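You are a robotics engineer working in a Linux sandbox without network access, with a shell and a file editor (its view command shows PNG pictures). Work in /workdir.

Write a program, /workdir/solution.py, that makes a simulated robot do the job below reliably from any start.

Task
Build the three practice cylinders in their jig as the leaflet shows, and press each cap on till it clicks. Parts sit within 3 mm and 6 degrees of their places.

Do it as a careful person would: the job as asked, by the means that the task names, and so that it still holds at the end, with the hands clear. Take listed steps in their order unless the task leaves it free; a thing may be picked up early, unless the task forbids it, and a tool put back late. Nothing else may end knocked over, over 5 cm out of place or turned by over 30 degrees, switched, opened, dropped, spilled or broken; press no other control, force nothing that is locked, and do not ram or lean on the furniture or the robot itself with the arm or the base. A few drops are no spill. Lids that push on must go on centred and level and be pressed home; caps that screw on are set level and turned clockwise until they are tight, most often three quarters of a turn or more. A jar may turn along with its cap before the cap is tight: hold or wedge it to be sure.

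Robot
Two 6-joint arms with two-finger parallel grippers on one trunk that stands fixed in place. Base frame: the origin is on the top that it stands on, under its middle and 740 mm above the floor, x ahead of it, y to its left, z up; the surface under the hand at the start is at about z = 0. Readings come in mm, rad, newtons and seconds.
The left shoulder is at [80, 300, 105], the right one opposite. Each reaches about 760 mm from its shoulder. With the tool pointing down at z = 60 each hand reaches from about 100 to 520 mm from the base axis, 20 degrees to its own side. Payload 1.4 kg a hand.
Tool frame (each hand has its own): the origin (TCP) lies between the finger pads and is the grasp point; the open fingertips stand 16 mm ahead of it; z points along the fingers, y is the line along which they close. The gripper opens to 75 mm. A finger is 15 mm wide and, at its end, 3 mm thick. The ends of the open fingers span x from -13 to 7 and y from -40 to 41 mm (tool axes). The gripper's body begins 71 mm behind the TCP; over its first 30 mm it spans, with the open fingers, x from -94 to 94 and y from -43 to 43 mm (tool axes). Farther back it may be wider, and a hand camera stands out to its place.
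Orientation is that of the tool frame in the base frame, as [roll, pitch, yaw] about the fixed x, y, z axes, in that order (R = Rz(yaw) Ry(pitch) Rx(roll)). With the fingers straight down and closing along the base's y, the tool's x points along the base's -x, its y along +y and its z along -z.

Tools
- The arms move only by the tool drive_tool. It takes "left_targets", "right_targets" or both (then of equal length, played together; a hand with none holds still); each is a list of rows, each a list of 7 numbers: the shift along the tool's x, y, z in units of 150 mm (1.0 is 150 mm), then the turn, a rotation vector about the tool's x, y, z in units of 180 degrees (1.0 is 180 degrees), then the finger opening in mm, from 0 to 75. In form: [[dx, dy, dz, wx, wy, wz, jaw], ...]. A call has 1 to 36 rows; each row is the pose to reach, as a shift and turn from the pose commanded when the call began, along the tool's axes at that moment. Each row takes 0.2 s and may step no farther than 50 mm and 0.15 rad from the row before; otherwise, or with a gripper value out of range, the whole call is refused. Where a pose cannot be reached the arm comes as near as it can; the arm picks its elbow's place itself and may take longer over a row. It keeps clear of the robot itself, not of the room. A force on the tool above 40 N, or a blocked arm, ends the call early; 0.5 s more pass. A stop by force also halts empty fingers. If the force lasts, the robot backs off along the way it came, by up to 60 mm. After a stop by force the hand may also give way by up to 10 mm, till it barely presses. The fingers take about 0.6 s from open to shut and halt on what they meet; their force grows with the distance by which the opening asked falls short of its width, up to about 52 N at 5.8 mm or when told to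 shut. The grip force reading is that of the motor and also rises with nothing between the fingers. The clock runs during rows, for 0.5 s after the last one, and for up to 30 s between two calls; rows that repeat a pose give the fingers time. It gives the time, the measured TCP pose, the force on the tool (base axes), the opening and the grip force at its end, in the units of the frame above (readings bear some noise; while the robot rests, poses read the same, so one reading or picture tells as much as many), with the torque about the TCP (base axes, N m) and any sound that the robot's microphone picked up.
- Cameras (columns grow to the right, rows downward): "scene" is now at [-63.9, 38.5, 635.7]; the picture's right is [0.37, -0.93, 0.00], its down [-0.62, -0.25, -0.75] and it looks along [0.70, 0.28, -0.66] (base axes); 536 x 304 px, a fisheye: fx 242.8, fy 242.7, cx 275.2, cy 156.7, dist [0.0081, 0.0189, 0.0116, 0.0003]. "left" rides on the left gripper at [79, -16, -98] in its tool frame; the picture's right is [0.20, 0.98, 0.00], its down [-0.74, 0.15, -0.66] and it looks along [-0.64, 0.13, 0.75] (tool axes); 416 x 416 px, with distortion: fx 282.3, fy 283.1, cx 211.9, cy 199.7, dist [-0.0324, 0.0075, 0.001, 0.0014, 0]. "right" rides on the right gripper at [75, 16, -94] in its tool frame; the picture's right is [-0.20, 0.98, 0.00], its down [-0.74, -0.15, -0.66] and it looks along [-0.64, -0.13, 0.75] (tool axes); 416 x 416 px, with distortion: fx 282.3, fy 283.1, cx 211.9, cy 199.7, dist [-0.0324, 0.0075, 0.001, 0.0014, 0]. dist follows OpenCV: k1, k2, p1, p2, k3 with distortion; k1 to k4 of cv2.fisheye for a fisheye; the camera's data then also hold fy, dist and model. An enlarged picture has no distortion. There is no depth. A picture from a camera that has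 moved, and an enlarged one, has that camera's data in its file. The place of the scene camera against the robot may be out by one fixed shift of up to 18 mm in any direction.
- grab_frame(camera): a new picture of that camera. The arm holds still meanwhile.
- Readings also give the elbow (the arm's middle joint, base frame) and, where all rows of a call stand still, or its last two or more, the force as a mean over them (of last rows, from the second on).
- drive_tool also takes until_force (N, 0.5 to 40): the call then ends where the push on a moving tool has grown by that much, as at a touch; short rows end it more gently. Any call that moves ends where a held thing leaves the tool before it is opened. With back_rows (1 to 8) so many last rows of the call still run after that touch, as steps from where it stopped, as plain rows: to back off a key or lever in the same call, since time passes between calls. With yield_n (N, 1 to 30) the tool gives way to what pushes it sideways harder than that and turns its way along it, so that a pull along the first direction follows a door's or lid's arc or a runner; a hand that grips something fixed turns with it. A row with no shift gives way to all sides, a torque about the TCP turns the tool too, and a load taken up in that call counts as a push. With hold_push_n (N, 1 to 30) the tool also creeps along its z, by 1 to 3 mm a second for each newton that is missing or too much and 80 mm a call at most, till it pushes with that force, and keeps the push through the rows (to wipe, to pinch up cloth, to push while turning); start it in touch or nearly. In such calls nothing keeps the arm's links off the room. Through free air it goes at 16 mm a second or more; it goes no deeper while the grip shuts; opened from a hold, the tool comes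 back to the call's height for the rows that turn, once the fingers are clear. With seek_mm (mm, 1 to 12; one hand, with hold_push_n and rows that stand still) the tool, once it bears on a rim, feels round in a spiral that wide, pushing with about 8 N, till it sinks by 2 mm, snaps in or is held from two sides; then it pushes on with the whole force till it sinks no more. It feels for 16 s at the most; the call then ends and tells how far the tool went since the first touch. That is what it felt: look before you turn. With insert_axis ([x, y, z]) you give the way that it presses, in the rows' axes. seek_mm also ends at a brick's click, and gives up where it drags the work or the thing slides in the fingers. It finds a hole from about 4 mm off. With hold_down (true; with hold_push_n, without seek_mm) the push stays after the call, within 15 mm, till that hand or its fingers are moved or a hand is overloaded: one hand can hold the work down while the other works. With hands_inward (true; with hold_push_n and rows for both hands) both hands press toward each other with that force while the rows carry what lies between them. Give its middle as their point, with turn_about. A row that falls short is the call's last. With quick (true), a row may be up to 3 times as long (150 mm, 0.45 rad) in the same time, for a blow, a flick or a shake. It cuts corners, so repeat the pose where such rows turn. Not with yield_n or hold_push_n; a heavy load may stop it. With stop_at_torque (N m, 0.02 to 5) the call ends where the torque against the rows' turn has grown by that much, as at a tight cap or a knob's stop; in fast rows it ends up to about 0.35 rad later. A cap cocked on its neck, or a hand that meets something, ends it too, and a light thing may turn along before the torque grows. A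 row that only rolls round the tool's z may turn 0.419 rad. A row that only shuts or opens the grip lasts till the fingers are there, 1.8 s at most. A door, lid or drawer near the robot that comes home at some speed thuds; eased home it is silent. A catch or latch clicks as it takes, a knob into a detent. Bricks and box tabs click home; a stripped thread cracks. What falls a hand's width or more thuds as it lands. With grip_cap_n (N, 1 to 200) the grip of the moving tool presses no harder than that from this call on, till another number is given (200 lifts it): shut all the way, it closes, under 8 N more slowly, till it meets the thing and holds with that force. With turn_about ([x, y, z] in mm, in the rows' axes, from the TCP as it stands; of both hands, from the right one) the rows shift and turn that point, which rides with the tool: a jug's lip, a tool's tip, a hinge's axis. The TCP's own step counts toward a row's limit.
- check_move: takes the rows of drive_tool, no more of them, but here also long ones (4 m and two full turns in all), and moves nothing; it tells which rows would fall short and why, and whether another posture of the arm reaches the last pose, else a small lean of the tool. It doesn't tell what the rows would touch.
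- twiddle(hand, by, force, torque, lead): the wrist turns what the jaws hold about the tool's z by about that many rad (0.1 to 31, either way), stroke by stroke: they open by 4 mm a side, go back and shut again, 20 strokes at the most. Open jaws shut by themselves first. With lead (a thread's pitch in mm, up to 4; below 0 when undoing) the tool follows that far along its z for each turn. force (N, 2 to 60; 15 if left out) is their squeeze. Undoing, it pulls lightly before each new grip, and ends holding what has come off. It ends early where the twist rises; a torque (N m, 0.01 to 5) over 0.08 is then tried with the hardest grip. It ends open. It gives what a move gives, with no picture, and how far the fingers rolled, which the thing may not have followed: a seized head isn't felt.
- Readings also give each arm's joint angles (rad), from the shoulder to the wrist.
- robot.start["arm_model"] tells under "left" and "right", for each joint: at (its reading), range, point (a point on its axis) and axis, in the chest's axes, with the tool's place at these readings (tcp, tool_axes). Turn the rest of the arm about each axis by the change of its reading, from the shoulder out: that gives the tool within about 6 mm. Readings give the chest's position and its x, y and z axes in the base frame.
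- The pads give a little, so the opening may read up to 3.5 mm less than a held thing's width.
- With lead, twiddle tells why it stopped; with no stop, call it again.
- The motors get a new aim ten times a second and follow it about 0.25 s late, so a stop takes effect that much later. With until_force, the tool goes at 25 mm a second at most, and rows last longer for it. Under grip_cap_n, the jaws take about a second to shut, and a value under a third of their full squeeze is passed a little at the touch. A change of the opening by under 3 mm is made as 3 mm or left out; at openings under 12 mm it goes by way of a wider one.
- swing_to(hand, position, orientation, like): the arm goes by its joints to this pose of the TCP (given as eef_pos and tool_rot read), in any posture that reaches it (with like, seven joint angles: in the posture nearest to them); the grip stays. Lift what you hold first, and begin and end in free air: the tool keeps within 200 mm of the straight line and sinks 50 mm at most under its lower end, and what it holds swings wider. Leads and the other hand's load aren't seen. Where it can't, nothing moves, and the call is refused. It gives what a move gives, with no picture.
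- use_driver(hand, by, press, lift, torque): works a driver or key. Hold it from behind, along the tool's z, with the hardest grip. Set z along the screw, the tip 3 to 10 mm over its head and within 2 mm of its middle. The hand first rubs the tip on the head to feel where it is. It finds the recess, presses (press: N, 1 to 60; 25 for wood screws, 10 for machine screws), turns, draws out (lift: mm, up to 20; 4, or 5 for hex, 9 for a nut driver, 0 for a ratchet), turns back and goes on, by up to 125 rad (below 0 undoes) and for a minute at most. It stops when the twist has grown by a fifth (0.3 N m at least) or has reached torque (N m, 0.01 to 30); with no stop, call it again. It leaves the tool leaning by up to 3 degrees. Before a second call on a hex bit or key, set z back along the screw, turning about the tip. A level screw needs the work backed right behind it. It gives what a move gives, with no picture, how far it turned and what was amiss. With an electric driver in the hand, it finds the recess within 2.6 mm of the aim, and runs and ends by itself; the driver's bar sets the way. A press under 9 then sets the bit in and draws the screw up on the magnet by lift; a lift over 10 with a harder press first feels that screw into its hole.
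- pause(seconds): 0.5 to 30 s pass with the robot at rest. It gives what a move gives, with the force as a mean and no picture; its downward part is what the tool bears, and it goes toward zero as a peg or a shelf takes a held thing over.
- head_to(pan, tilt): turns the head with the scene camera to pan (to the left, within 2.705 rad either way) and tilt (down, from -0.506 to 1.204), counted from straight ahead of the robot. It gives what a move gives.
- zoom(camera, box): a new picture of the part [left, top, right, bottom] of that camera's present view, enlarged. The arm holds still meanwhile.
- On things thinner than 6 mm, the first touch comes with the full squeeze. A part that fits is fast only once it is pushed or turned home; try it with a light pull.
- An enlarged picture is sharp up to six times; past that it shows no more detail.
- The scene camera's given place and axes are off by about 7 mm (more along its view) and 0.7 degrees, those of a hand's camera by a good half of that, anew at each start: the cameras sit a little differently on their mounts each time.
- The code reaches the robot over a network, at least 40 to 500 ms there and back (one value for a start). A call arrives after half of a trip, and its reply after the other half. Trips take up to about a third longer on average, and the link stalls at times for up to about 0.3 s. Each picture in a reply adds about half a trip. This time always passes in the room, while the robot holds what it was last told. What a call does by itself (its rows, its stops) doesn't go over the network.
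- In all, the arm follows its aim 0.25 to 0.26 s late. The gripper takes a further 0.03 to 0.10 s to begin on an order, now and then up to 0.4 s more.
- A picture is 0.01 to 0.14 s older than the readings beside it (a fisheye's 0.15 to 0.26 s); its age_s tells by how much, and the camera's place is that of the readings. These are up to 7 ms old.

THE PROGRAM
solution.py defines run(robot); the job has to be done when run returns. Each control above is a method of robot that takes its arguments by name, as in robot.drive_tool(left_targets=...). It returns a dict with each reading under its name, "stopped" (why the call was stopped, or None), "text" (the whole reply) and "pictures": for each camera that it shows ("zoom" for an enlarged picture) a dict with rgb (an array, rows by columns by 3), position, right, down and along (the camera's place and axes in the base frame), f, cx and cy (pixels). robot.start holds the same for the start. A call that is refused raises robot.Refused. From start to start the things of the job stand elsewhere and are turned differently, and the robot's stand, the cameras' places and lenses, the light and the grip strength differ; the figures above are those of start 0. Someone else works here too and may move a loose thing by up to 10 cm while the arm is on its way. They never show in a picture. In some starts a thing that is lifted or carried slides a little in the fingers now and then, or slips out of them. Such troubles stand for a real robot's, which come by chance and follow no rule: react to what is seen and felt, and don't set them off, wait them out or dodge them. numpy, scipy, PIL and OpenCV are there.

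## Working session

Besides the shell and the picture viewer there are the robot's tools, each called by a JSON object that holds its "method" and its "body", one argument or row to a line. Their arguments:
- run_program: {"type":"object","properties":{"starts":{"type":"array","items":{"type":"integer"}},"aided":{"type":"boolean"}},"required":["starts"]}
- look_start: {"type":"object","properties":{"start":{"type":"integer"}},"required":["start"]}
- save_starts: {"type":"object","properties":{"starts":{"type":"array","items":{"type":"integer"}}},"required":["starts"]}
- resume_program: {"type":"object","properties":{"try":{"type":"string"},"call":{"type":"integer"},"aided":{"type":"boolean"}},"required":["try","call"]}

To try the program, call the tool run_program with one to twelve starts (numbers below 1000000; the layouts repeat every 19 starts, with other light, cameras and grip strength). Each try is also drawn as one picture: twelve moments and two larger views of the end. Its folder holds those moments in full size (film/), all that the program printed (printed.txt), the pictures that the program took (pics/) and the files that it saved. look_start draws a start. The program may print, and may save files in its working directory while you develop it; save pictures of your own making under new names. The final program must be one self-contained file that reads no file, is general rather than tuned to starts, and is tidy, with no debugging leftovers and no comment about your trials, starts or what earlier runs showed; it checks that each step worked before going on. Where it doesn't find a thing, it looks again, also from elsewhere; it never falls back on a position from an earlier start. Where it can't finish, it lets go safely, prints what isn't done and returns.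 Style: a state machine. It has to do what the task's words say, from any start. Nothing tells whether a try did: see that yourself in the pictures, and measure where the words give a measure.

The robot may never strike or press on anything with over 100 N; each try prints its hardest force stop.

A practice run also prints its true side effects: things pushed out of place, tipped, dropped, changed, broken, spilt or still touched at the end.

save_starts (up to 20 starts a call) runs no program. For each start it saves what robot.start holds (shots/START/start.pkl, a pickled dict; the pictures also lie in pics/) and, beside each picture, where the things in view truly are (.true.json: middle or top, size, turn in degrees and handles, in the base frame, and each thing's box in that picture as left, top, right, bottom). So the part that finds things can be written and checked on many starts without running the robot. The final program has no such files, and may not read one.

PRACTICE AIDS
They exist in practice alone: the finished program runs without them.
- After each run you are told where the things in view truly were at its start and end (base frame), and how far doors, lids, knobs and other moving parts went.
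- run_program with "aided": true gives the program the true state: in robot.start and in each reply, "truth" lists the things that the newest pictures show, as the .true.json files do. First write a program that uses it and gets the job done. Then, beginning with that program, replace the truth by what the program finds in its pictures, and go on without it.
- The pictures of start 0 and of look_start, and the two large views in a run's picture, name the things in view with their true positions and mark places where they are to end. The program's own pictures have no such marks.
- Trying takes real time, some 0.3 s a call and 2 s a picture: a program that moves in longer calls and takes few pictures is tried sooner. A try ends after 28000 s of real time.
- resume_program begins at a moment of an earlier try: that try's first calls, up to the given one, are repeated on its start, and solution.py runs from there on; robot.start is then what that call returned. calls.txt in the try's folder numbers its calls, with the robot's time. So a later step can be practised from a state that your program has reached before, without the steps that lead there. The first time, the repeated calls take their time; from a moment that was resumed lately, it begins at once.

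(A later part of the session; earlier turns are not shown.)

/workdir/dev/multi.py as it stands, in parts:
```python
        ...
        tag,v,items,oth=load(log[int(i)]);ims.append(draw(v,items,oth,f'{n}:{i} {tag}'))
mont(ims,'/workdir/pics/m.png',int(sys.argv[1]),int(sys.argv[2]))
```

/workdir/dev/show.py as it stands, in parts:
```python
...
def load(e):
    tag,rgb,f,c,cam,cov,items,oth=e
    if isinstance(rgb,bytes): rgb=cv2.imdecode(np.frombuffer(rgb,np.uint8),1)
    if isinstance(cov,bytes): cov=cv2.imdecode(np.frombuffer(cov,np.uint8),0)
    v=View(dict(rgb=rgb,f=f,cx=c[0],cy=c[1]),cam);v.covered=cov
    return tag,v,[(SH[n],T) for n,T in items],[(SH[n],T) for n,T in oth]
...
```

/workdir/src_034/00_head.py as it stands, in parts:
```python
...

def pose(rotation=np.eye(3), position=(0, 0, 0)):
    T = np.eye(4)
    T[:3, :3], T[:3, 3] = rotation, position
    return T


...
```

{"method": "run_program", "body": {
  "starts": [94,95,96,97,98,99,100,101,102,103,104,105]
}}

```text
start 94: the program ran to its end; ended at 435 s after 376 calls; force stops 0; side effects: none; picture: runs/034_start94/film.png
truly, at the start (base frame, mm): cylinder housing middle [502.0, 115.0, 13.0], turned 67.0 degrees; small piston middle [444.0, 192.0, 19.0], turned -160.0 degrees; piston spring middle [402.0, -163.0, 6.0], turned 97.0 degrees; cylinder housing middle [299.0, 192.0, 13.0], turned 167.0 degrees; large piston middle [359.0, 267.0, 19.0], turned -2.0 degrees; cylinder housing middle [258.0, 257.0, 13.0], turned 70.0 degrees; large piston middle [398.0, 346.0, 19.0], turned 151.0 degrees; cylinder cap middle [525.0, -275.0, 7.0], turned 73.0 degrees; cylinder cap middle [283.0, -206.0, 7.0], turned -23.0 degrees; cylinder cap middle [441.0, -79.0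, 7.0], turned -175.0 degrees; blanking block middle [370.0, -336.0, 14.0], turned -90.0 degrees; solenoid valve middle [370.0, -394.0, 26.0], turned -90.0 degrees; valve coil middle [450.0, -400.0, 14.0], turned -90.0 degrees; seal plate middle [280.0, -334.0, 12.0], turned -90.0 degrees; seal plate middle [280.0, -390.0, 12.0], turned -90.0 degrees; solenoid valve middle [370.0, -452.0, 26.0], turned -90.0 degrees
truly, at the end (base frame, mm): cylinder housing middle [333.0, 130.0, 19.0], turned 67.0 degrees; small piston middle [333.0, 130.0, 28.0], turned -146.0 degrees; cylinder housing middle [333.0, 60.0, 19.0], turned -133.0 degrees; large piston middle [334.0, 60.0, 28.0], turned -2.0 degrees; cylinder housing middle [333.0, -10.0, 19.0], turned 55.0 degrees; large piston middle [333.0, -11.0, 28.0], turned 137.0 degrees; cylinder cap middle [333.0, 130.0, 34.0], turned 118.0 degrees; cylinder cap middle [333.0, -10.0, 34.0], turned -52.0 degrees; cylinder cap middle [333.0, 60.0, 34.0], turned 155.0 degrees; seal plate middle [280.0, -390.0, 12.0], turned -90.0 degrees; seal plate middle [280.0, -334.0, 12.0], turned -90.0 degrees; solenoid valve middle [370.0, -394.0, 26.0], turned -90.0 degrees; seal plate middle [280.0, -446.0, 12.0], turned -90.0 degrees; blanking block middle [370.0, -336.0, 14.0], turned -90.0 degrees; solenoid valve middle [370.0, -452.0, 26.0], turned -90.0 degrees; seal plate middle [280.0, -502.0, 12.0], turned -90.0 degrees
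Done: silver housing of the silver cylinder
Done: red housing of the red cylinder
Done: black housing of the black cylinder
Done: small piston of the black cylinder
Done: large piston of the red cylinder
Done: large piston of the silver cylinder
Done: spring of the silver cylinder
Done: spring of the black cylinder
Done: spring of the red cylinder
Done: cap of the silver cylinder
Done: cap of the red cylinder
Done: cap of the black cylinder

start 95: the program ran to its end; ended at 508 s after 368 calls; force stops 0; side effects: none; picture: runs/034_start95/film.png
truly, at the start (base frame, mm): cylinder housing middle [447.0, -104.0, 13.0], turned -80.0 degrees; small piston middle [137.0, 186.0, 19.0], turned 127.0 degrees; cylinder housing middle [318.0, 222.0, 13.0], turned -179.0 degrees; large piston middle [394.0, -183.0, 19.0], turned 141.0 degrees; piston spring middle [409.0, -232.0, 6.0], turned 2.0 degrees; cylinder housing middle [388.0, 175.0, 13.0], turned 95.0 degrees; large piston middle [214.0, 80.0, 19.0], turned 48.0 degrees; piston spring middle [473.0, -208.0, 6.0], turned -165.0 degrees; cylinder cap middle [253.0, -201.0, 7.0], turned -119.0 degrees; cylinder cap middle [156.0, -89.0, 7.0], turned 166.0 degrees; cylinder cap middle [240.0, -119.0, 7.0], turned -33.0 degrees; blanking block middle [370.0, -436.0, 14.0], turned -90.0 degrees; seal plate middle [280.0, -434.0, 12.0], turned -90.0 degrees; solenoid valve middle [370.0, -494.0, 26.0], turned -90.0 degrees; valve coil middle [450.0, -500.0, 14.0], turned -90.0 degrees; cylinder leaflet middle [657.0, 62.0, 133.0], turned -93.0 degrees
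truly, at the end (base frame, mm): cylinder housing middle [333.0, 30.0, 19.0], turned -110.0 degrees; cylinder housing middle [333.0, -40.0, 19.0], turned -165.0 degrees; cylinder housing middle [332.0, -110.0, 19.0], turned 95.0 degrees; large piston middle [332.0, -41.0, 28.0], turned 108.0 degrees; cylinder cap middle [333.0, -40.0, 34.0], turned -149.0 degrees; cylinder cap middle [333.0, 30.0, 34.0], turned -119.0 degrees; cylinder cap middle [332.0, -110.0, 34.0], turned -78.0 degrees; seal plate middle [280.0, -434.0, 12.0], turned -90.0 degrees; blanking block middle [370.0, -436.0, 14.0], turned -90.0 degrees; seal plate middle [280.0, -490.0, 12.0], turned -90.0 degrees; solenoid valve middle [370.0, -494.0, 26.0], turned -90.0 degrees; seal plate middle [280.0, -546.0, 12.0], turned -90.0 degrees; solenoid valve middle [370.0, -552.0, 26.0], turned -90.0 degrees; valve coil middle [450.0, -500.0, 14.0], turned -90.0 degrees; seal plate middle [280.0, -602.0, 12.0], turned -90.0 degrees; valve coil middle [450.0, -560.0, 14.0], turned -90.0 degrees
Done: red housing of the red cylinder
Done: black housing of the black cylinder
Done: silver housing of the silver cylinder
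Done: large piston of the red cylinder
Done: large piston of the silver cylinder
Done: small piston of the black cylinder
Done: spring of the red cylinder
Done: spring of the black cylinder
Done: spring of the silver cylinder
Done: cap of the silver cylinder
Done: cap of the black cylinder
Done: cap of the red cylinder

start 96: the program ran to its end; ended at 462 s after 422 calls; force stops 0; side effects: none; picture: runs/034_start96/film.png
truly, at the start (base frame, mm): cylinder housing middle [324.0, 235.0, 13.0], turned 109.0 degrees; small piston middle [286.0, 181.0, 19.0], turned 173.0 degrees; cylinder housing middle [404.0, 159.0, 13.0], turned -86.0 degrees; large piston middle [427.0, 96.0, 19.0], turned 112.0 degrees; cylinder housing middle [255.0, 108.0, 13.0], turned 20.0 degrees; large piston middle [151.0, 245.0, 19.0], turned -79.0 degrees; cylinder cap middle [265.0, -201.0, 7.0], turned 88.0 degrees; cylinder cap middle [262.0, -59.0, 7.0], turned -50.0 degrees; cylinder cap middle [433.0, -202.0, 7.0], turned -129.0 degrees; blanking block middle [370.0, -436.0, 14.0], turned -90.0 degrees; solenoid valve middle [370.0, -494.0, 26.0], turned -90.0 degrees; valve coil middle [450.0, -500.0, 14.0], turned -90.0 degrees; seal plate middle [280.0, -546.0, 12.0], turned -90.0 degrees; solenoid valve middle [370.0, -610.0, 26.0], turned -90.0 degrees; seal plate middle [280.0, -602.0, 12.0], turned -90.0 degrees; cylinder leaflet middle [638.0, -9.0, 133.0], turned -91.0 degrees
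truly, at the end (base frame, mm): cylinder housing middle [333.0, 30.0, 19.0], turned 124.0 degrees; cylinder housing middle [333.0, -40.0, 19.0], turned -73.0 degrees; large piston middle [332.0, -111.0, 28.0], turned 87.0 degrees; cylinder housing middle [333.0, -110.0, 19.0], turned -40.0 degrees; cylinder cap middle [333.0, 30.0, 34.0], turned 58.0 degrees; cylinder cap middle [333.0, -110.0, 34.0], turned -50.0 degrees; cylinder cap middle [333.0, -40.0, 34.0], turned -144.0 degrees; seal plate middle [280.0, -434.0, 12.0], turned -90.0 degrees; blanking block middle [370.0, -436.0, 14.0], turned -90.0 degrees; seal plate middle [280.0, -490.0, 12.0], turned -90.0 degrees; solenoid valve middle [370.0, -494.0, 26.0], turned -90.0 degrees; seal plate middle [280.0, -546.0, 12.0], turned -90.0 degrees; solenoid valve middle [370.0, -552.0, 26.0], turned -90.0 degrees; valve coil middle [450.0, -500.0, 14.0], turned -90.0 degrees; seal plate middle [280.0, -602.0, 12.0], turned -90.0 degrees; solenoid valve middle [370.0, -610.0, 26.0], turned -90.0 degrees
Done: black housing of the black cylinder
Done: silver housing of the silver cylinder
Done: red housing of the red cylinder
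Done: small piston of the black cylinder
Trouble in 'approach': the large piston is not where it was
Done: large piston of the silver cylinder
Done: large piston of the red cylinder
Done: spring of the red cylinder
Done: spring of the silver cylinder
Done: spring of the black cylinder
Done: cap of the red cylinder
Done: cap of the black cylinder
Done: cap of the silver cylinder

start 97: the program ran to its end; ended at 405 s after 353 calls; force stops 0; side effects: none; picture: runs/034_start97/film.png
truly, at the start (base frame, mm): cylinder housing middle [468.0, 105.0, 13.0], turned -28.0 degrees; small piston middle [347.0, 136.0, 19.0], turned 104.0 degrees; piston spring middle [497.0, -332.0, 6.0], turned -37.0 degrees; cylinder housing middle [152.0, 10.0, 13.0], turned 58.0 degrees; large piston middle [430.0, -34.0, 19.0], turned -15.0 degrees; cylinder housing middle [149.0, -183.0, 13.0], turned 123.0 degrees; large piston middle [480.0, 4.0, 19.0], turned 49.0 degrees; piston spring middle [405.0, -242.0, 6.0], turned -27.0 degrees; cylinder cap middle [478.0, -181.0, 7.0], turned -86.0 degrees; cylinder cap middle [265.0, -137.0, 7.0], turned 126.0 degrees; cylinder cap middle [225.0, -343.0, 7.0], turned 36.0 degrees; cylinder leaflet middle [661.0, -264.0, 133.0], turned -90.0 degrees; seal plate middle [280.0, -534.0, 12.0], turned -90.0 degrees; solenoid valve middle [370.0, -594.0, 26.0], turned -90.0 degrees; seal plate middle [280.0, -590.0, 12.0], turned -90.0 degrees; solenoid valve middle [370.0, -652.0, 26.0], turned -90.0 degrees
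truly, at the end (base frame, mm): cylinder housing middle [333.0, -70.0, 19.0], turned 3.0 degrees; cylinder housing middle [333.0, -140.0, 19.0], turned -16.0 degrees; cylinder housing middle [333.0, -210.0, 19.0], turned 109.0 degrees; large piston middle [333.0, -210.0, 28.0], turned 5.0 degrees; cylinder cap middle [333.0, -70.0, 34.0], turned -86.0 degrees; cylinder cap middle [333.0, -210.0, 34.0], turned 126.0 degrees; cylinder cap middle [333.0, -140.0, 34.0], turned 81.0 degrees; seal plate middle [280.0, -534.0, 12.0], turned -90.0 degrees; blanking block middle [370.0, -536.0, 14.0], turned -90.0 degrees; seal plate middle [280.0, -590.0, 12.0], turned -90.0 degrees; solenoid valve middle [370.0, -594.0, 26.0], turned -90.0 degrees; seal plate middle [280.0, -646.0, 12.0], turned -90.0 degrees; valve coil middle [450.0, -600.0, 14.0], turned -90.0 degrees; solenoid valve middle [370.0, -652.0, 26.0], turned -90.0 degrees
Done: red housing of the red cylinder
Done: black housing of the black cylinder
Done: silver housing of the silver cylinder
Done: large piston of the red cylinder
Done: small piston of the black cylinder
Done: large piston of the silver cylinder
Done: spring of the silver cylinder
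Done: spring of the red cylinder
Done: spring of the black cylinder
Done: cap of the red cylinder
Done: cap of the black cylinder
Done: cap of the silver cylinder

start 98: the program ran to its end; ended at 409 s after 361 calls; force stops 0; side effects: none; picture: runs/034_start98/film.png
truly, at the start (base frame, mm): cylinder housing middle [455.0, 162.0, 13.0], turned -173.0 degrees; small piston middle [256.0, -120.0, 19.0], turned 103.0 degrees; cylinder housing middle [424.0, -46.0, 13.0], turned 93.0 degrees; large piston middle [267.0, 109.0, 19.0], turned -18.0 degrees; cylinder housing middle [170.0, 197.0, 13.0], turned 91.0 degrees; large piston middle [120.0, 131.0, 19.0], turned 103.0 degrees; cylinder cap middle [440.0, -257.0, 7.0], turned -96.0 degrees; cylinder cap middle [467.0, -164.0, 7.0], turned 174.0 degrees; cylinder cap middle [315.0, -285.0, 7.0], turned 55.0 degrees; blanking block middle [370.0, -436.0, 14.0], turned -90.0 degrees; seal plate middle [280.0, -434.0, 12.0], turned -90.0 degrees; solenoid valve middle [370.0, -494.0, 26.0], turned -90.0 degrees; valve coil middle [450.0, -500.0, 14.0], turned -90.0 degrees; valve coil middle [450.0, -560.0, 14.0], turned -90.0 degrees; seal plate middle [280.0, -602.0, 12.0], turned -90.0 degrees; cylinder leaflet middle [644.0, -33.0, 133.0], turned -91.0 degrees
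truly, at the end (base frame, mm): cylinder housing middle [333.0, 30.0, 19.0], turned -154.0 degrees; cylinder housing middle [333.0, -40.0, 19.0], turned 64.0 degrees; cylinder housing middle [333.0, -110.0, 19.0], turned 16.0 degrees; large piston middle [333.0, -110.0, 28.0], turned 13.0 degrees; cylinder cap middle [333.0, -110.0, 34.0], turned -111.0 degrees; cylinder cap middle [333.0, -40.0, 34.0], turned 173.0 degrees; cylinder cap middle [333.0, 30.0, 34.0], turned 54.0 degrees; seal plate middle [280.0, -434.0, 12.0], turned -90.0 degrees; blanking block middle [370.0, -436.0, 14.0], turned -90.0 degrees; seal plate middle [280.0, -490.0, 12.0], turned -90.0 degrees; solenoid valve middle [370.0, -494.0, 26.0], turned -90.0 degrees; seal plate middle [280.0, -546.0, 12.0], turned -90.0 degrees; solenoid valve middle [370.0, -552.0, 26.0], turned -90.0 degrees; valve coil middle [450.0, -500.0, 14.0], turned -90.0 degrees; seal plate middle [280.0, -602.0, 12.0], turned -90.0 degrees; solenoid valve middle [370.0, -610.0, 26.0], turned -90.0 degrees
Done: black housing of the black cylinder
Done: red housing of the red cylinder
Done: silver housing of the silver cylinder
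Done: small piston of the black cylinder
Done: large piston of the red cylinder
Done: large piston of the silver cylinder
Done: spring of the red cylinder
Done: spring of the black cylinder
Done: spring of the silver cylinder
Done: cap of the red cylinder
Done: cap of the black cylinder
Done: cap of the silver cylinder

start 99: the program ran to its end; ended at 451 s after 388 calls; force stops 0; side effects: none; picture: runs/034_start99/film.png
truly, at the start (base frame, mm): cylinder housing middle [402.0, -21.0, 13.0], turned 144.0 degrees; small piston middle [218.0, 84.0, 19.0], turned 175.0 degrees; cylinder housing middle [234.0, -57.0, 13.0], turned 12.0 degrees; large piston middle [216.0, 182.0, 19.0], turned -37.0 degrees; cylinder housing middle [357.0, 113.0, 13.0], turned 158.0 degrees; large piston middle [496.0, 66.0, 19.0], turned 41.0 degrees; piston spring middle [460.0, -317.0, 6.0], turned -10.0 degrees; cylinder cap middle [477.0, -145.0, 7.0], turned 129.0 degrees; cylinder cap middle [281.0, -247.0, 7.0], turned 127.0 degrees; cylinder cap middle [451.0, -243.0, 7.0], turned -103.0 degrees; blanking block middle [370.0, -486.0, 14.0], turned -90.0 degrees; cylinder leaflet middle [664.0, -118.0, 133.0], turned -88.0 degrees; seal plate middle [280.0, -596.0, 12.0], turned -90.0 degrees; solenoid valve middle [370.0, -660.0, 26.0], turned -90.0 degrees; seal plate middle [280.0, -652.0, 12.0], turned -90.0 degrees
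truly, at the end (base frame, mm): cylinder housing middle [332.0, -20.0, 19.0], turned 99.0 degrees; cylinder housing middle [334.0, -90.0, 19.0], turned -33.0 degrees; cylinder housing middle [333.0, -160.0, 19.0], turned 99.0 degrees; large piston middle [334.0, -90.0, 28.0], turned 40.0 degrees; cylinder cap middle [334.0, -90.0, 34.0], turned 130.0 degrees; cylinder cap middle [332.0, -20.0, 34.0], turned 111.0 degrees; cylinder cap middle [333.0, -160.0, 34.0], turned -118.0 degrees; seal plate middle [280.0, -484.0, 12.0], turned -90.0 degrees; blanking block middle [370.0, -486.0, 14.0], turned -90.0 degrees; seal plate middle [280.0, -540.0, 12.0], turned -90.0 degrees; solenoid valve middle [370.0, -544.0, 26.0], turned -90.0 degrees; seal plate middle [280.0, -596.0, 12.0], turned -90.0 degrees; solenoid valve middle [370.0, -602.0, 26.0], turned -90.0 degrees; valve coil middle [450.0, -550.0, 14.0], turned -90.0 degrees; seal plate middle [280.0, -652.0, 12.0], turned -90.0 degrees; valve coil middle [450.0, -610.0, 14.0], turned -90.0 degrees
Trouble in 'approach': the red housing is not where it was
Done: red housing of the red cylinder
Done: black housing of the black cylinder
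Done: silver housing of the silver cylinder
Done: small piston of the black cylinder
Done: large piston of the red cylinder
Done: large piston of the silver cylinder
Done: spring of the black cylinder
Done: spring of the red cylinder
Done: spring of the silver cylinder
Done: cap of the black cylinder
Done: cap of the silver cylinder
Done: cap of the red cylinder

start 100: the program ran to its end; ended at 569 s after 403 calls; force stops 0; side effects: none; picture: runs/034_start100/film.png
truly, at the start (base frame, mm): cylinder housing middle [403.0, -36.0, 13.0], turned 117.0 degrees; small piston middle [402.0, 251.0, 19.0], turned 92.0 degrees; cylinder housing middle [252.0, 120.0, 13.0], turned -21.0 degrees; large piston middle [156.0, 211.0, 19.0], turned 126.0 degrees; cylinder housing middle [417.0, 130.0, 13.0], turned -90.0 degrees; large piston middle [172.0, 31.0, 19.0], turned 155.0 degrees; cylinder cap middle [289.0, -289.0, 7.0], turned -26.0 degrees; cylinder cap middle [483.0, -94.0, 7.0], turned -83.0 degrees; cylinder cap middle [94.0, -123.0, 7.0], turned -97.0 degrees; blanking block middle [370.0, -436.0, 14.0], turned -90.0 degrees; seal plate middle [280.0, -434.0, 12.0], turned -90.0 degrees; solenoid valve middle [370.0, -494.0, 26.0], turned -90.0 degrees; valve coil middle [450.0, -500.0, 14.0], turned -90.0 degrees; seal plate middle [280.0, -602.0, 12.0], turned -90.0 degrees; cylinder leaflet middle [644.0, -35.0, 133.0], turned -85.0 degrees
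truly, at the end (base frame, mm): cylinder housing middle [334.0, 30.0, 19.0], turned 71.0 degrees; small piston middle [334.0, 30.0, 28.0], turned 92.0 degrees; cylinder housing middle [333.0, -40.0, 19.0], turned 21.0 degrees; cylinder housing middle [333.0, -110.0, 19.0], turned -88.0 degrees; cylinder cap middle [333.0, -110.0, 34.0], turned -26.0 degrees; cylinder cap middle [334.0, 30.0, 34.0], turned -81.0 degrees; cylinder cap middle [333.0, -40.0, 34.0], turned 9.0 degrees; seal plate middle [280.0, -434.0, 12.0], turned -90.0 degrees; blanking block middle [370.0, -436.0, 14.0], turned -90.0 degrees; seal plate middle [280.0, -490.0, 12.0], turned -90.0 degrees; solenoid valve middle [370.0, -494.0, 26.0], turned -90.0 degrees; seal plate middle [280.0, -546.0, 12.0], turned -90.0 degrees; solenoid valve middle [370.0, -552.0, 26.0], turned -90.0 degrees; valve coil middle [450.0, -500.0, 14.0], turned -90.0 degrees; seal plate middle [280.0, -602.0, 12.0], turned -90.0 degrees; solenoid valve middle [370.0, -610.0, 26.0], turned -90.0 degrees
Done: red housing of the red cylinder
Done: black housing of the black cylinder
Done: silver housing of the silver cylinder
Trouble in 'approach': the large piston is not where it was
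Done: large piston of the silver cylinder
Done: small piston of the black cylinder
Done: large piston of the red cylinder
Done: spring of the silver cylinder
Done: spring of the red cylinder
Done: spring of the black cylinder
Done: cap of the silver cylinder
Done: cap of the red cylinder
Done: cap of the black cylinder

start 101: the program ran to its end; ended at 437 s after 382 calls; force stops 0; side effects: none; picture: runs/034_start101/film.png
truly, at the start (base frame, mm): cylinder housing middle [427.0, -67.0, 13.0], turned 3.0 degrees; small piston middle [403.0, 64.0, 19.0], turned -16.0 degrees; piston spring middle [485.0, -332.0, 6.0], turned -29.0 degrees; cylinder housing middle [379.0, -296.0, 13.0], turned -58.0 degrees; large piston middle [163.0, -56.0, 19.0], turned -179.0 degrees; cylinder housing middle [382.0, 206.0, 13.0], turned -115.0 degrees; large piston middle [481.0, 65.0, 19.0], turned -52.0 degrees; cylinder cap middle [223.0, -146.0, 7.0], turned 156.0 degrees; cylinder cap middle [224.0, -249.0, 7.0], turned 167.0 degrees; cylinder leaflet middle [671.0, -148.0, 133.0], turned -90.0 degrees; seal plate middle [280.0, -590.0, 12.0], turned -90.0 degrees; solenoid valve middle [370.0, -652.0, 26.0], turned -90.0 degrees; seal plate middle [280.0, -646.0, 12.0], turned -90.0 degrees; solenoid valve middle [370.0, -710.0, 26.0], turned -90.0 degrees; seal plate middle [280.0, -702.0, 12.0], turned -90.0 degrees
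truly, at the end (base frame, mm): cylinder housing middle [332.0, -70.0, 19.0], turned -27.0 degrees; small piston middle [332.0, -70.0, 28.0], turned 13.0 degrees; cylinder housing middle [333.0, -140.0, 19.0], turned -58.0 degrees; cylinder housing middle [332.0, -210.0, 19.0], turned 140.0 degrees; cylinder cap middle [333.0, -140.0, 34.0], turned 111.0 degrees; cylinder cap middle [332.0, -70.0, 34.0], turned -178.0 degrees; cylinder cap middle [332.0, -210.0, 34.0], turned -160.0 degrees; seal plate middle [280.0, -534.0, 12.0], turned -90.0 degrees; blanking block middle [370.0, -536.0, 14.0], turned -90.0 degrees; seal plate middle [280.0, -590.0, 12.0], turned -90.0 degrees; solenoid valve middle [370.0, -594.0, 26.0], turned -90.0 degrees; seal plate middle [280.0, -646.0, 12.0], turned -90.0 degrees; valve coil middle [450.0, -600.0, 14.0], turned -90.0 degrees; solenoid valve middle [370.0, -652.0, 26.0], turned -90.0 degrees
Done: red housing of the red cylinder
Done: black housing of the black cylinder
Done: silver housing of the silver cylinder
Done: large piston of the silver cylinder
Done: small piston of the black cylinder
Done: large piston of the red cylinder
Done: spring of the black cylinder
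Done: spring of the red cylinder
Done: spring of the silver cylinder
Done: cap of the silver cylinder
Done: cap of the red cylinder
Done: cap of the black cylinder

start 102: the program ran to its end; ended at 444 s after 382 calls; force stops 0; side effects: none; picture: runs/034_start102/film.png
truly, at the start (base frame, mm): cylinder housing middle [265.0, 218.0, 13.0], turned -10.0 degrees; small piston middle [181.0, 17.0, 19.0], turned 5.0 degrees; cylinder housing middle [413.0, 136.0, 13.0], turned -90.0 degrees; large piston middle [208.0, 62.0, 19.0], turned -39.0 degrees; cylinder housing middle [558.0, 282.0, 13.0], turned -146.0 degrees; large piston middle [481.0, 234.0, 19.0], turned -98.0 degrees; cylinder cap middle [324.0, -160.0, 7.0], turned 5.0 degrees; cylinder cap middle [250.0, -60.0, 7.0], turned 165.0 degrees; cylinder cap middle [158.0, -219.0, 7.0], turned -68.0 degrees; blanking block middle [370.0, -336.0, 14.0], turned -90.0 degrees; solenoid valve middle [370.0, -394.0, 26.0], turned -90.0 degrees; valve coil middle [450.0, -400.0, 14.0], turned -90.0 degrees; seal plate middle [280.0, -334.0, 12.0], turned -90.0 degrees; seal plate middle [280.0, -390.0, 12.0], turned -90.0 degrees; solenoid valve middle [370.0, -452.0, 26.0], turned -90.0 degrees; valve coil middle [450.0, -460.0, 14.0], turned -90.0 degrees
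truly, at the end (base frame, mm): cylinder housing middle [333.0, 129.0, 19.0], turned 38.0 degrees; cylinder housing middle [333.0, 60.0, 19.0], turned -60.0 degrees; large piston middle [332.0, -10.0, 28.0], turned 21.0 degrees; cylinder housing middle [332.0, -10.0, 19.0], turned -145.0 degrees; large piston middle [333.0, 61.0, 28.0], turned -101.0 degrees; cylinder cap middle [333.0, 60.0, 34.0], turned -25.0 degrees; cylinder cap middle [333.0, 129.0, 34.0], turned -106.0 degrees; cylinder cap middle [332.0, -10.0, 34.0], turned -69.0 degrees; seal plate middle [280.0, -334.0, 12.0], turned -90.0 degrees; seal plate middle [280.0, -390.0, 12.0], turned -90.0 degrees; blanking block middle [370.0, -336.0, 14.0], turned -90.0 degrees; seal plate middle [280.0, -446.0, 12.0], turned -90.0 degrees; solenoid valve middle [370.0, -394.0, 26.0], turned -90.0 degrees; solenoid valve middle [370.0, -452.0, 26.0], turned -90.0 degrees; seal plate middle [280.0, -502.0, 12.0], turned -90.0 degrees; solenoid valve middle [370.0, -510.0, 26.0], turned -90.0 degrees
Done: red housing of the red cylinder
Done: black housing of the black cylinder
Done: silver housing of the silver cylinder
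Done: large piston of the silver cylinder
Done: small piston of the black cylinder
Done: large piston of the red cylinder
Done: spring of the red cylinder
Done: spring of the silver cylinder
Done: spring of the black cylinder
Done: cap of the black cylinder
Done: cap of the red cylinder
Done: cap of the silver cylinder

start 103: the program ran to its end; ended at 474 s after 409 calls; force stops 0; side effects: none; picture: runs/034_start103/film.png
truly, at the start (base frame, mm): cylinder housing middle [119.0, -33.0, 13.0], turned 63.0 degrees; small piston middle [491.0, -43.0, 19.0], turned -162.0 degrees; cylinder housing middle [609.0, 164.0, 13.0], turned -111.0 degrees; large piston middle [391.0, -10.0, 19.0], turned -88.0 degrees; cylinder housing middle [336.0, 151.0, 13.0], turned 5.0 degrees; large piston middle [104.0, 70.0, 19.0], turned -95.0 degrees; piston spring middle [404.0, -278.0, 6.0], turned -25.0 degrees; cylinder cap middle [134.0, -160.0, 7.0], turned -98.0 degrees; cylinder cap middle [356.0, -372.0, 7.0], turned -48.0 degrees; cylinder cap middle [497.0, -229.0, 7.0], turned -108.0 degrees; blanking block middle [370.0, -436.0, 14.0], turned -90.0 degrees; seal plate middle [280.0, -434.0, 12.0], turned -90.0 degrees; solenoid valve middle [370.0, -494.0, 26.0], turned -90.0 degrees; valve coil middle [450.0, -500.0, 14.0], turned -90.0 degrees; cylinder leaflet middle [644.0, -171.0, 133.0], turned -88.0 degrees; seal plate middle [280.0, -602.0, 12.0], turned -90.0 degrees
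truly, at the end (base frame, mm): cylinder housing middle [333.0, 30.0, 19.0], turned 19.0 degrees; small piston middle [333.0, 30.0, 28.0], turned -162.0 degrees; cylinder housing middle [334.0, -40.0, 19.0], turned -111.0 degrees; cylinder housing middle [333.0, -110.0, 19.0], turned 6.0 degrees; cylinder cap middle [334.0, -40.0, 34.0], turned -22.0 degrees; cylinder cap middle [333.0, -110.0, 34.0], turned -34.0 degrees; cylinder cap middle [333.0, 30.0, 34.0], turned -123.0 degrees; seal plate middle [280.0, -434.0, 12.0], turned -90.0 degrees; blanking block middle [370.0, -436.0, 14.0], turned -90.0 degrees; seal plate middle [280.0, -490.0, 12.0], turned -90.0 degrees; solenoid valve middle [370.0, -494.0, 26.0], turned -90.0 degrees; seal plate middle [280.0, -546.0, 12.0], turned -90.0 degrees; solenoid valve middle [370.0, -552.0, 26.0], turned -90.0 degrees; valve coil middle [450.0, -500.0, 14.0], turned -90.0 degrees; seal plate middle [280.0, -602.0, 12.0], turned -90.0 degrees; valve coil middle [450.0, -560.0, 14.0], turned -90.0 degrees
Done: black housing of the black cylinder
Done: silver housing of the silver cylinder
Done: red housing of the red cylinder
Done: large piston of the red cylinder
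Done: large piston of the silver cylinder
Done: small piston of the black cylinder
Done: spring of the black cylinder
Done: spring of the red cylinder
Done: spring of the silver cylinder
Done: cap of the silver cylinder
Done: cap of the red cylinder
Done: cap of the black cylinder

start 104: the program ran to its end; ended at 421 s after 351 calls; force stops 0; side effects: none; picture: runs/034_start104/film.png
truly, at the start (base frame, mm): cylinder housing middle [381.0, 190.0, 13.0], turned -94.0 degrees; small piston middle [383.0, 19.0, 19.0], turned -123.0 degrees; cylinder housing middle [277.0, 263.0, 13.0], turned -58.0 degrees; large piston middle [431.0, 280.0, 19.0], turned -75.0 degrees; cylinder housing middle [389.0, 124.0, 13.0], turned -40.0 degrees; large piston middle [445.0, 409.0, 19.0], turned 3.0 degrees; cylinder cap middle [183.0, -138.0, 7.0], turned -41.0 degrees; cylinder cap middle [179.0, 24.0, 7.0], turned 91.0 degrees; cylinder cap middle [359.0, -66.0, 7.0], turned 67.0 degrees; valve coil middle [400.0, -350.0, 14.0], turned -90.0 degrees; blanking block middle [320.0, -286.0, 14.0], turned -90.0 degrees; solenoid valve middle [320.0, -344.0, 26.0], turned -90.0 degrees; valve coil middle [400.0, -410.0, 14.0], turned -90.0 degrees; solenoid valve middle [320.0, -402.0, 26.0], turned -90.0 degrees; seal plate middle [230.0, -284.0, 12.0], turned -90.0 degrees; valve coil middle [400.0, -470.0, 14.0], turned -90.0 degrees
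truly, at the end (base frame, mm): cylinder housing middle [283.0, 180.0, 19.0], turned -125.0 degrees; small piston middle [283.0, 180.0, 28.0], turned -78.0 degrees; cylinder housing middle [283.0, 110.0, 19.0], turned -87.0 degrees; large piston middle [283.0, 40.0, 28.0], turned -75.0 degrees; cylinder housing middle [283.0, 40.0, 19.0], turned -11.0 degrees; large piston middle [282.0, 110.0, 28.0], turned -12.0 degrees; cylinder cap middle [283.0, 180.0, 34.0], turned 35.0 degrees; cylinder cap middle [283.0, 110.0, 34.0], turned 151.0 degrees; cylinder cap middle [283.0, 40.0, 34.0], turned 22.0 degrees; solenoid valve middle [320.0, -402.0, 26.0], turned -90.0 degrees; seal plate middle [230.0, -396.0, 12.0], turned -90.0 degrees; solenoid valve middle [320.0, -344.0, 26.0], turned -90.0 degrees; seal plate middle [230.0, -340.0, 12.0], turned -90.0 degrees; solenoid valve middle [320.0, -460.0, 26.0], turned -90.0 degrees; seal plate middle [230.0, -452.0, 12.0], turned -90.0 degrees; blanking block middle [320.0, -286.0, 14.0], turned -90.0 degrees
Done: black housing of the black cylinder
Done: silver housing of the silver cylinder
Done: red housing of the red cylinder
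Done: large piston of the silver cylinder
Done: large piston of the red cylinder
Done: small piston of the black cylinder
Done: spring of the black cylinder
Done: spring of the silver cylinder
Done: spring of the red cylinder
Done: cap of the red cylinder
Done: cap of the silver cylinder
Done: cap of the black cylinder

start 105: the program ran to its end; ended at 528 s after 391 calls; force stops 0; side effects: none; picture: runs/034_start105/film.png
truly, at the start (base frame, mm): cylinder housing middle [253.0, 3.0, 13.0], turned 66.0 degrees; small piston middle [418.0, 246.0, 19.0], turned 143.0 degrees; cylinder housing middle [96.0, 131.0, 13.0], turned 58.0 degrees; large piston middle [259.0, 130.0, 19.0], turned -48.0 degrees; cylinder housing middle [362.0, 161.0, 13.0], turned 137.0 degrees; large piston middle [409.0, -133.0, 19.0], turned 65.0 degrees; cylinder cap middle [479.0, -352.0, 7.0], turned -31.0 degrees; cylinder cap middle [191.0, -246.0, 7.0], turned -159.0 degrees; cylinder cap middle [451.0, -226.0, 7.0], turned 13.0 degrees; blanking block middle [370.0, -486.0, 14.0], turned -90.0 degrees; valve coil middle [450.0, -550.0, 14.0], turned -90.0 degrees; cylinder leaflet middle [649.0, -151.0, 133.0], turned -93.0 degrees; seal plate middle [280.0, -596.0, 12.0], turned -90.0 degrees; solenoid valve middle [370.0, -660.0, 26.0], turned -90.0 degrees; seal plate middle [280.0, -652.0, 12.0], turned -90.0 degrees
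truly, at the end (base frame, mm): cylinder housing middle [333.0, -20.0, 19.0], turned 95.0 degrees; small piston middle [333.0, -21.0, 28.0], turned 158.0 degrees; cylinder housing middle [333.0, -90.0, 19.0], turned -48.0 degrees; large piston middle [334.0, -90.0, 28.0], turned -107.0 degrees; cylinder housing middle [333.0, -160.0, 19.0], turned 61.0 degrees; cylinder cap middle [333.0, -160.0, 34.0], turned -31.0 degrees; cylinder cap middle [333.0, -90.0, 34.0], turned -142.0 degrees; cylinder cap middle [333.0, -20.0, 34.0], turned -2.0 degrees; seal plate middle [280.0, -484.0, 12.0], turned -90.0 degrees; blanking block middle [370.0, -486.0, 14.0], turned -90.0 degrees; seal plate middle [280.0, -540.0, 12.0], turned -90.0 degrees; solenoid valve middle [370.0, -544.0, 26.0], turned -90.0 degrees; seal plate middle [280.0, -596.0, 12.0], turned -90.0 degrees; valve coil middle [450.0, -550.0, 14.0], turned -90.0 degrees; solenoid valve middle [370.0, -602.0, 26.0], turned -90.0 degrees; seal plate middle [280.0, -652.0, 12.0], turned -90.0 degrees
Done: red housing of the red cylinder
Done: black housing of the black cylinder
Done: silver housing of the silver cylinder
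Done: large piston of the silver cylinder
Done: small piston of the black cylinder
Done: large piston of the red cylinder
Done: spring of the red cylinder
Done: spring of the silver cylinder
Done: spring of the black cylinder
Done: cap of the black cylinder
Done: cap of the silver cylinder
Done: cap of the red cylinder
```

```bash
cd /workdir; ls runs/034_start103 runs/034_start103/film; ls runs/034_start103/pics | tail -8; tail -22 runs/034_start103/calls.txt | cut -c1-150; grep -c . runs/034_start103/calls.txt
```

```text
runs/034_start103:
calls.txt
film
film.png
pics
printed.txt
solution.py

runs/034_start103/film:
00_0s.png
01_33s.png
02_57s.png
03_80s.png
04_103s.png
05_130s.png
06_156s.png
07_198s.png
08_248s.png
09_308s.png
10_385s.png
11_474s.png
436_zoom.json
436_zoom.png
437_zoom.json
437_zoom.png
448_zoom.json
448_zoom.png
449_zoom.json
449_zoom.png
388 451.0 s drive_tool
389 451.1 s zoom
390 453.4 s drive_tool
391 453.4 s zoom
392 454.8 s drive_tool
393 456.0 s drive_tool
394 456.8 s drive_tool
395 456.9 s zoom
396 457.2 s zoom
397 458.7 s drive_tool
398 460.1 s drive_tool
399 461.3 s drive_tool
400 462.5 s drive_tool
401 463.7 s drive_tool
402 464.9 s drive_tool
403 466.0 s drive_tool
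404 467.2 s drive_tool
405 468.0 s drive_tool
406 469.4 s drive_tool
407 469.5 s zoom
408 469.6 s zoom
409 474.3 s drive_tool
409
```

View /workdir/runs/034_start103/film.png

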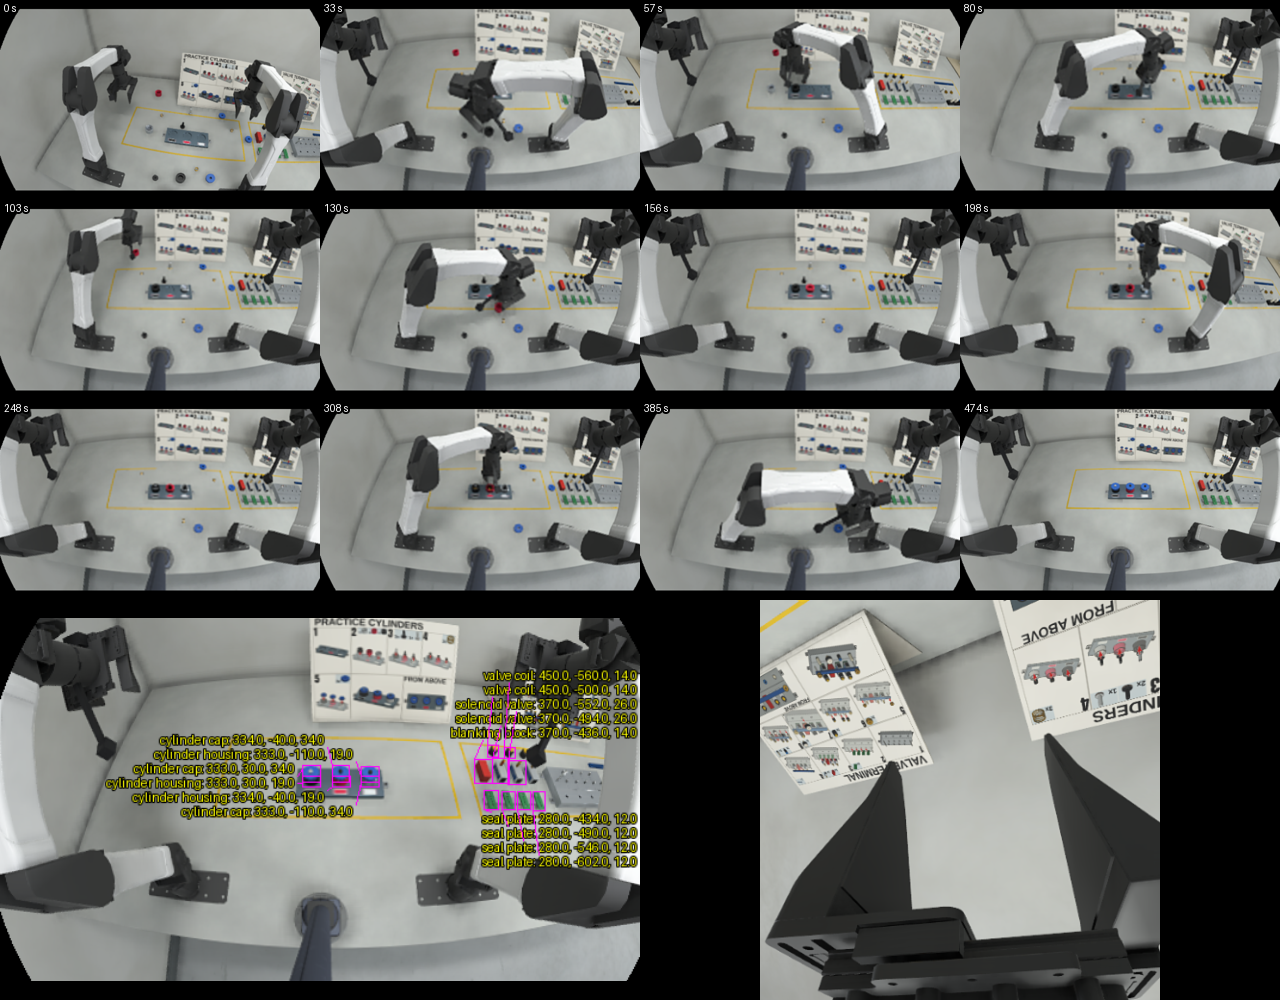

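```bash
cd /workdir && cat runs/034_start103/pics/449_zoom.json | head -c 600; echo; cat > dev/checks.py <<'EOF'
"""montage of the close-ups taken by the check state: python3 dev/checks.py RUN FIRST LAST"""
import glob,json,sys,cv2,numpy as np
rows=[]
for d in sorted(glob.glob(f'/workdir/runs/{sys.argv[1]}_*'),key=lambda d:int(d.split('start')[1])):
    fs=sorted(glob.glob(d+'/pics/*_zoom.json'));J=[json.load(open(f)) for f in fs];N=[int(f.split('/')[-1][:3]) for f in fs]
    sel=[]
    for i in range(1,len(fs)):
        a,b=J[i-1],J[i]
        if N[i]==N[i-1]+1 and a['f']<330 and b['f']>400 and np.allclose(a['position'],b['position'],atol=1) and a['position'][2]<400:
            im=cv2.imread(fs[i][:-4]+'png');sel.append(im)
    k=[i for i,im in enumerate(sel)]
    ims=sel[int(sys.argv[2]):int(sys.argv[3]) or None];print(d[-8:],len(sel),end='; ')
    row=np.hstack([cv2.resize(im,(150,150),interpolation=cv2.INTER_AREA) for im in ims]);cv2.putText(row,d.split('start')[1],(3,14),0,0.5,(0,255,255),1);rows.append(row)
rows=[np.hstack(rows[i:i+3]) for i in range(0,len(rows),3)]
cv2.imwrite('/workdir/pics/m.png',np.vstack(rows))
EOF
python3 dev/checks.py 034 -9 -6
```

```text
{"position": [230.5, 51.7, 151.1], "right": [0.1896, 0.9766, 0.1022], "down": [0.5379, -0.1904, 0.8212], "along": [0.8214, -0.1007, -0.5613], "f": 884.2, "cx": 219.3, "cy": 502.5, "age_s": 0.04}
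_start94 15; _start95 15; _start96 15; _start97 15; _start98 15; _start99 15; start100 13; start101 15; start102 15; start103 16; start104 15; start105 14; 
```

View /workdir/pics/m.png

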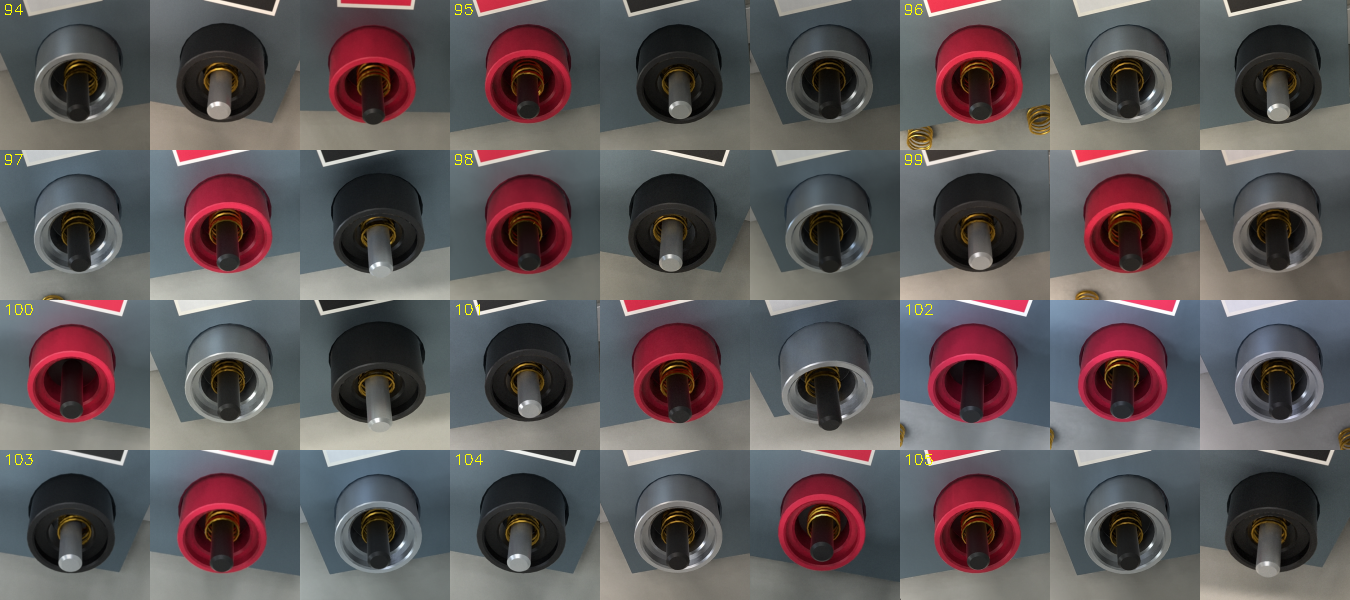

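```bash
cd /workdir && cat > /tmp/c2.py <<'EOF'
import glob,json,cv2,numpy as np
rows=[]
for s in (100,102):
    d=f'/workdir/runs/034_start{s}';fs=sorted(glob.glob(d+'/pics/*_zoom.json'));J=[json.load(open(f)) for f in fs];N=[int(f.split('/')[-1][:3]) for f in fs]
    ims=[]
    for i in range(1,len(fs)):
        if J[i-1]['f']<330 and J[i]['f']>400 and np.allclose(J[i-1]['position'],J[i]['position'],atol=4) and J[i]['position'][2]<400:
            im=cv2.resize(cv2.imread(fs[i][:-4]+'png'),(150,150),interpolation=cv2.INTER_AREA);cv2.putText(im,f'{s}:{N[i]}',(3,14),0,0.5,(0,255,255),1);ims.append(im)
    print(s,len(ims));ims+=[np.zeros((150,150,3),np.uint8)]*(-len(ims)%9)
    rows+=[np.hstack(ims[i:i+9]) for i in range(0,len(ims),9)]
cv2.imwrite('/workdir/pics/m.png',np.vstack(rows))
EOF
python3 /tmp/c2.py
```

```text
100 15
102 17
```

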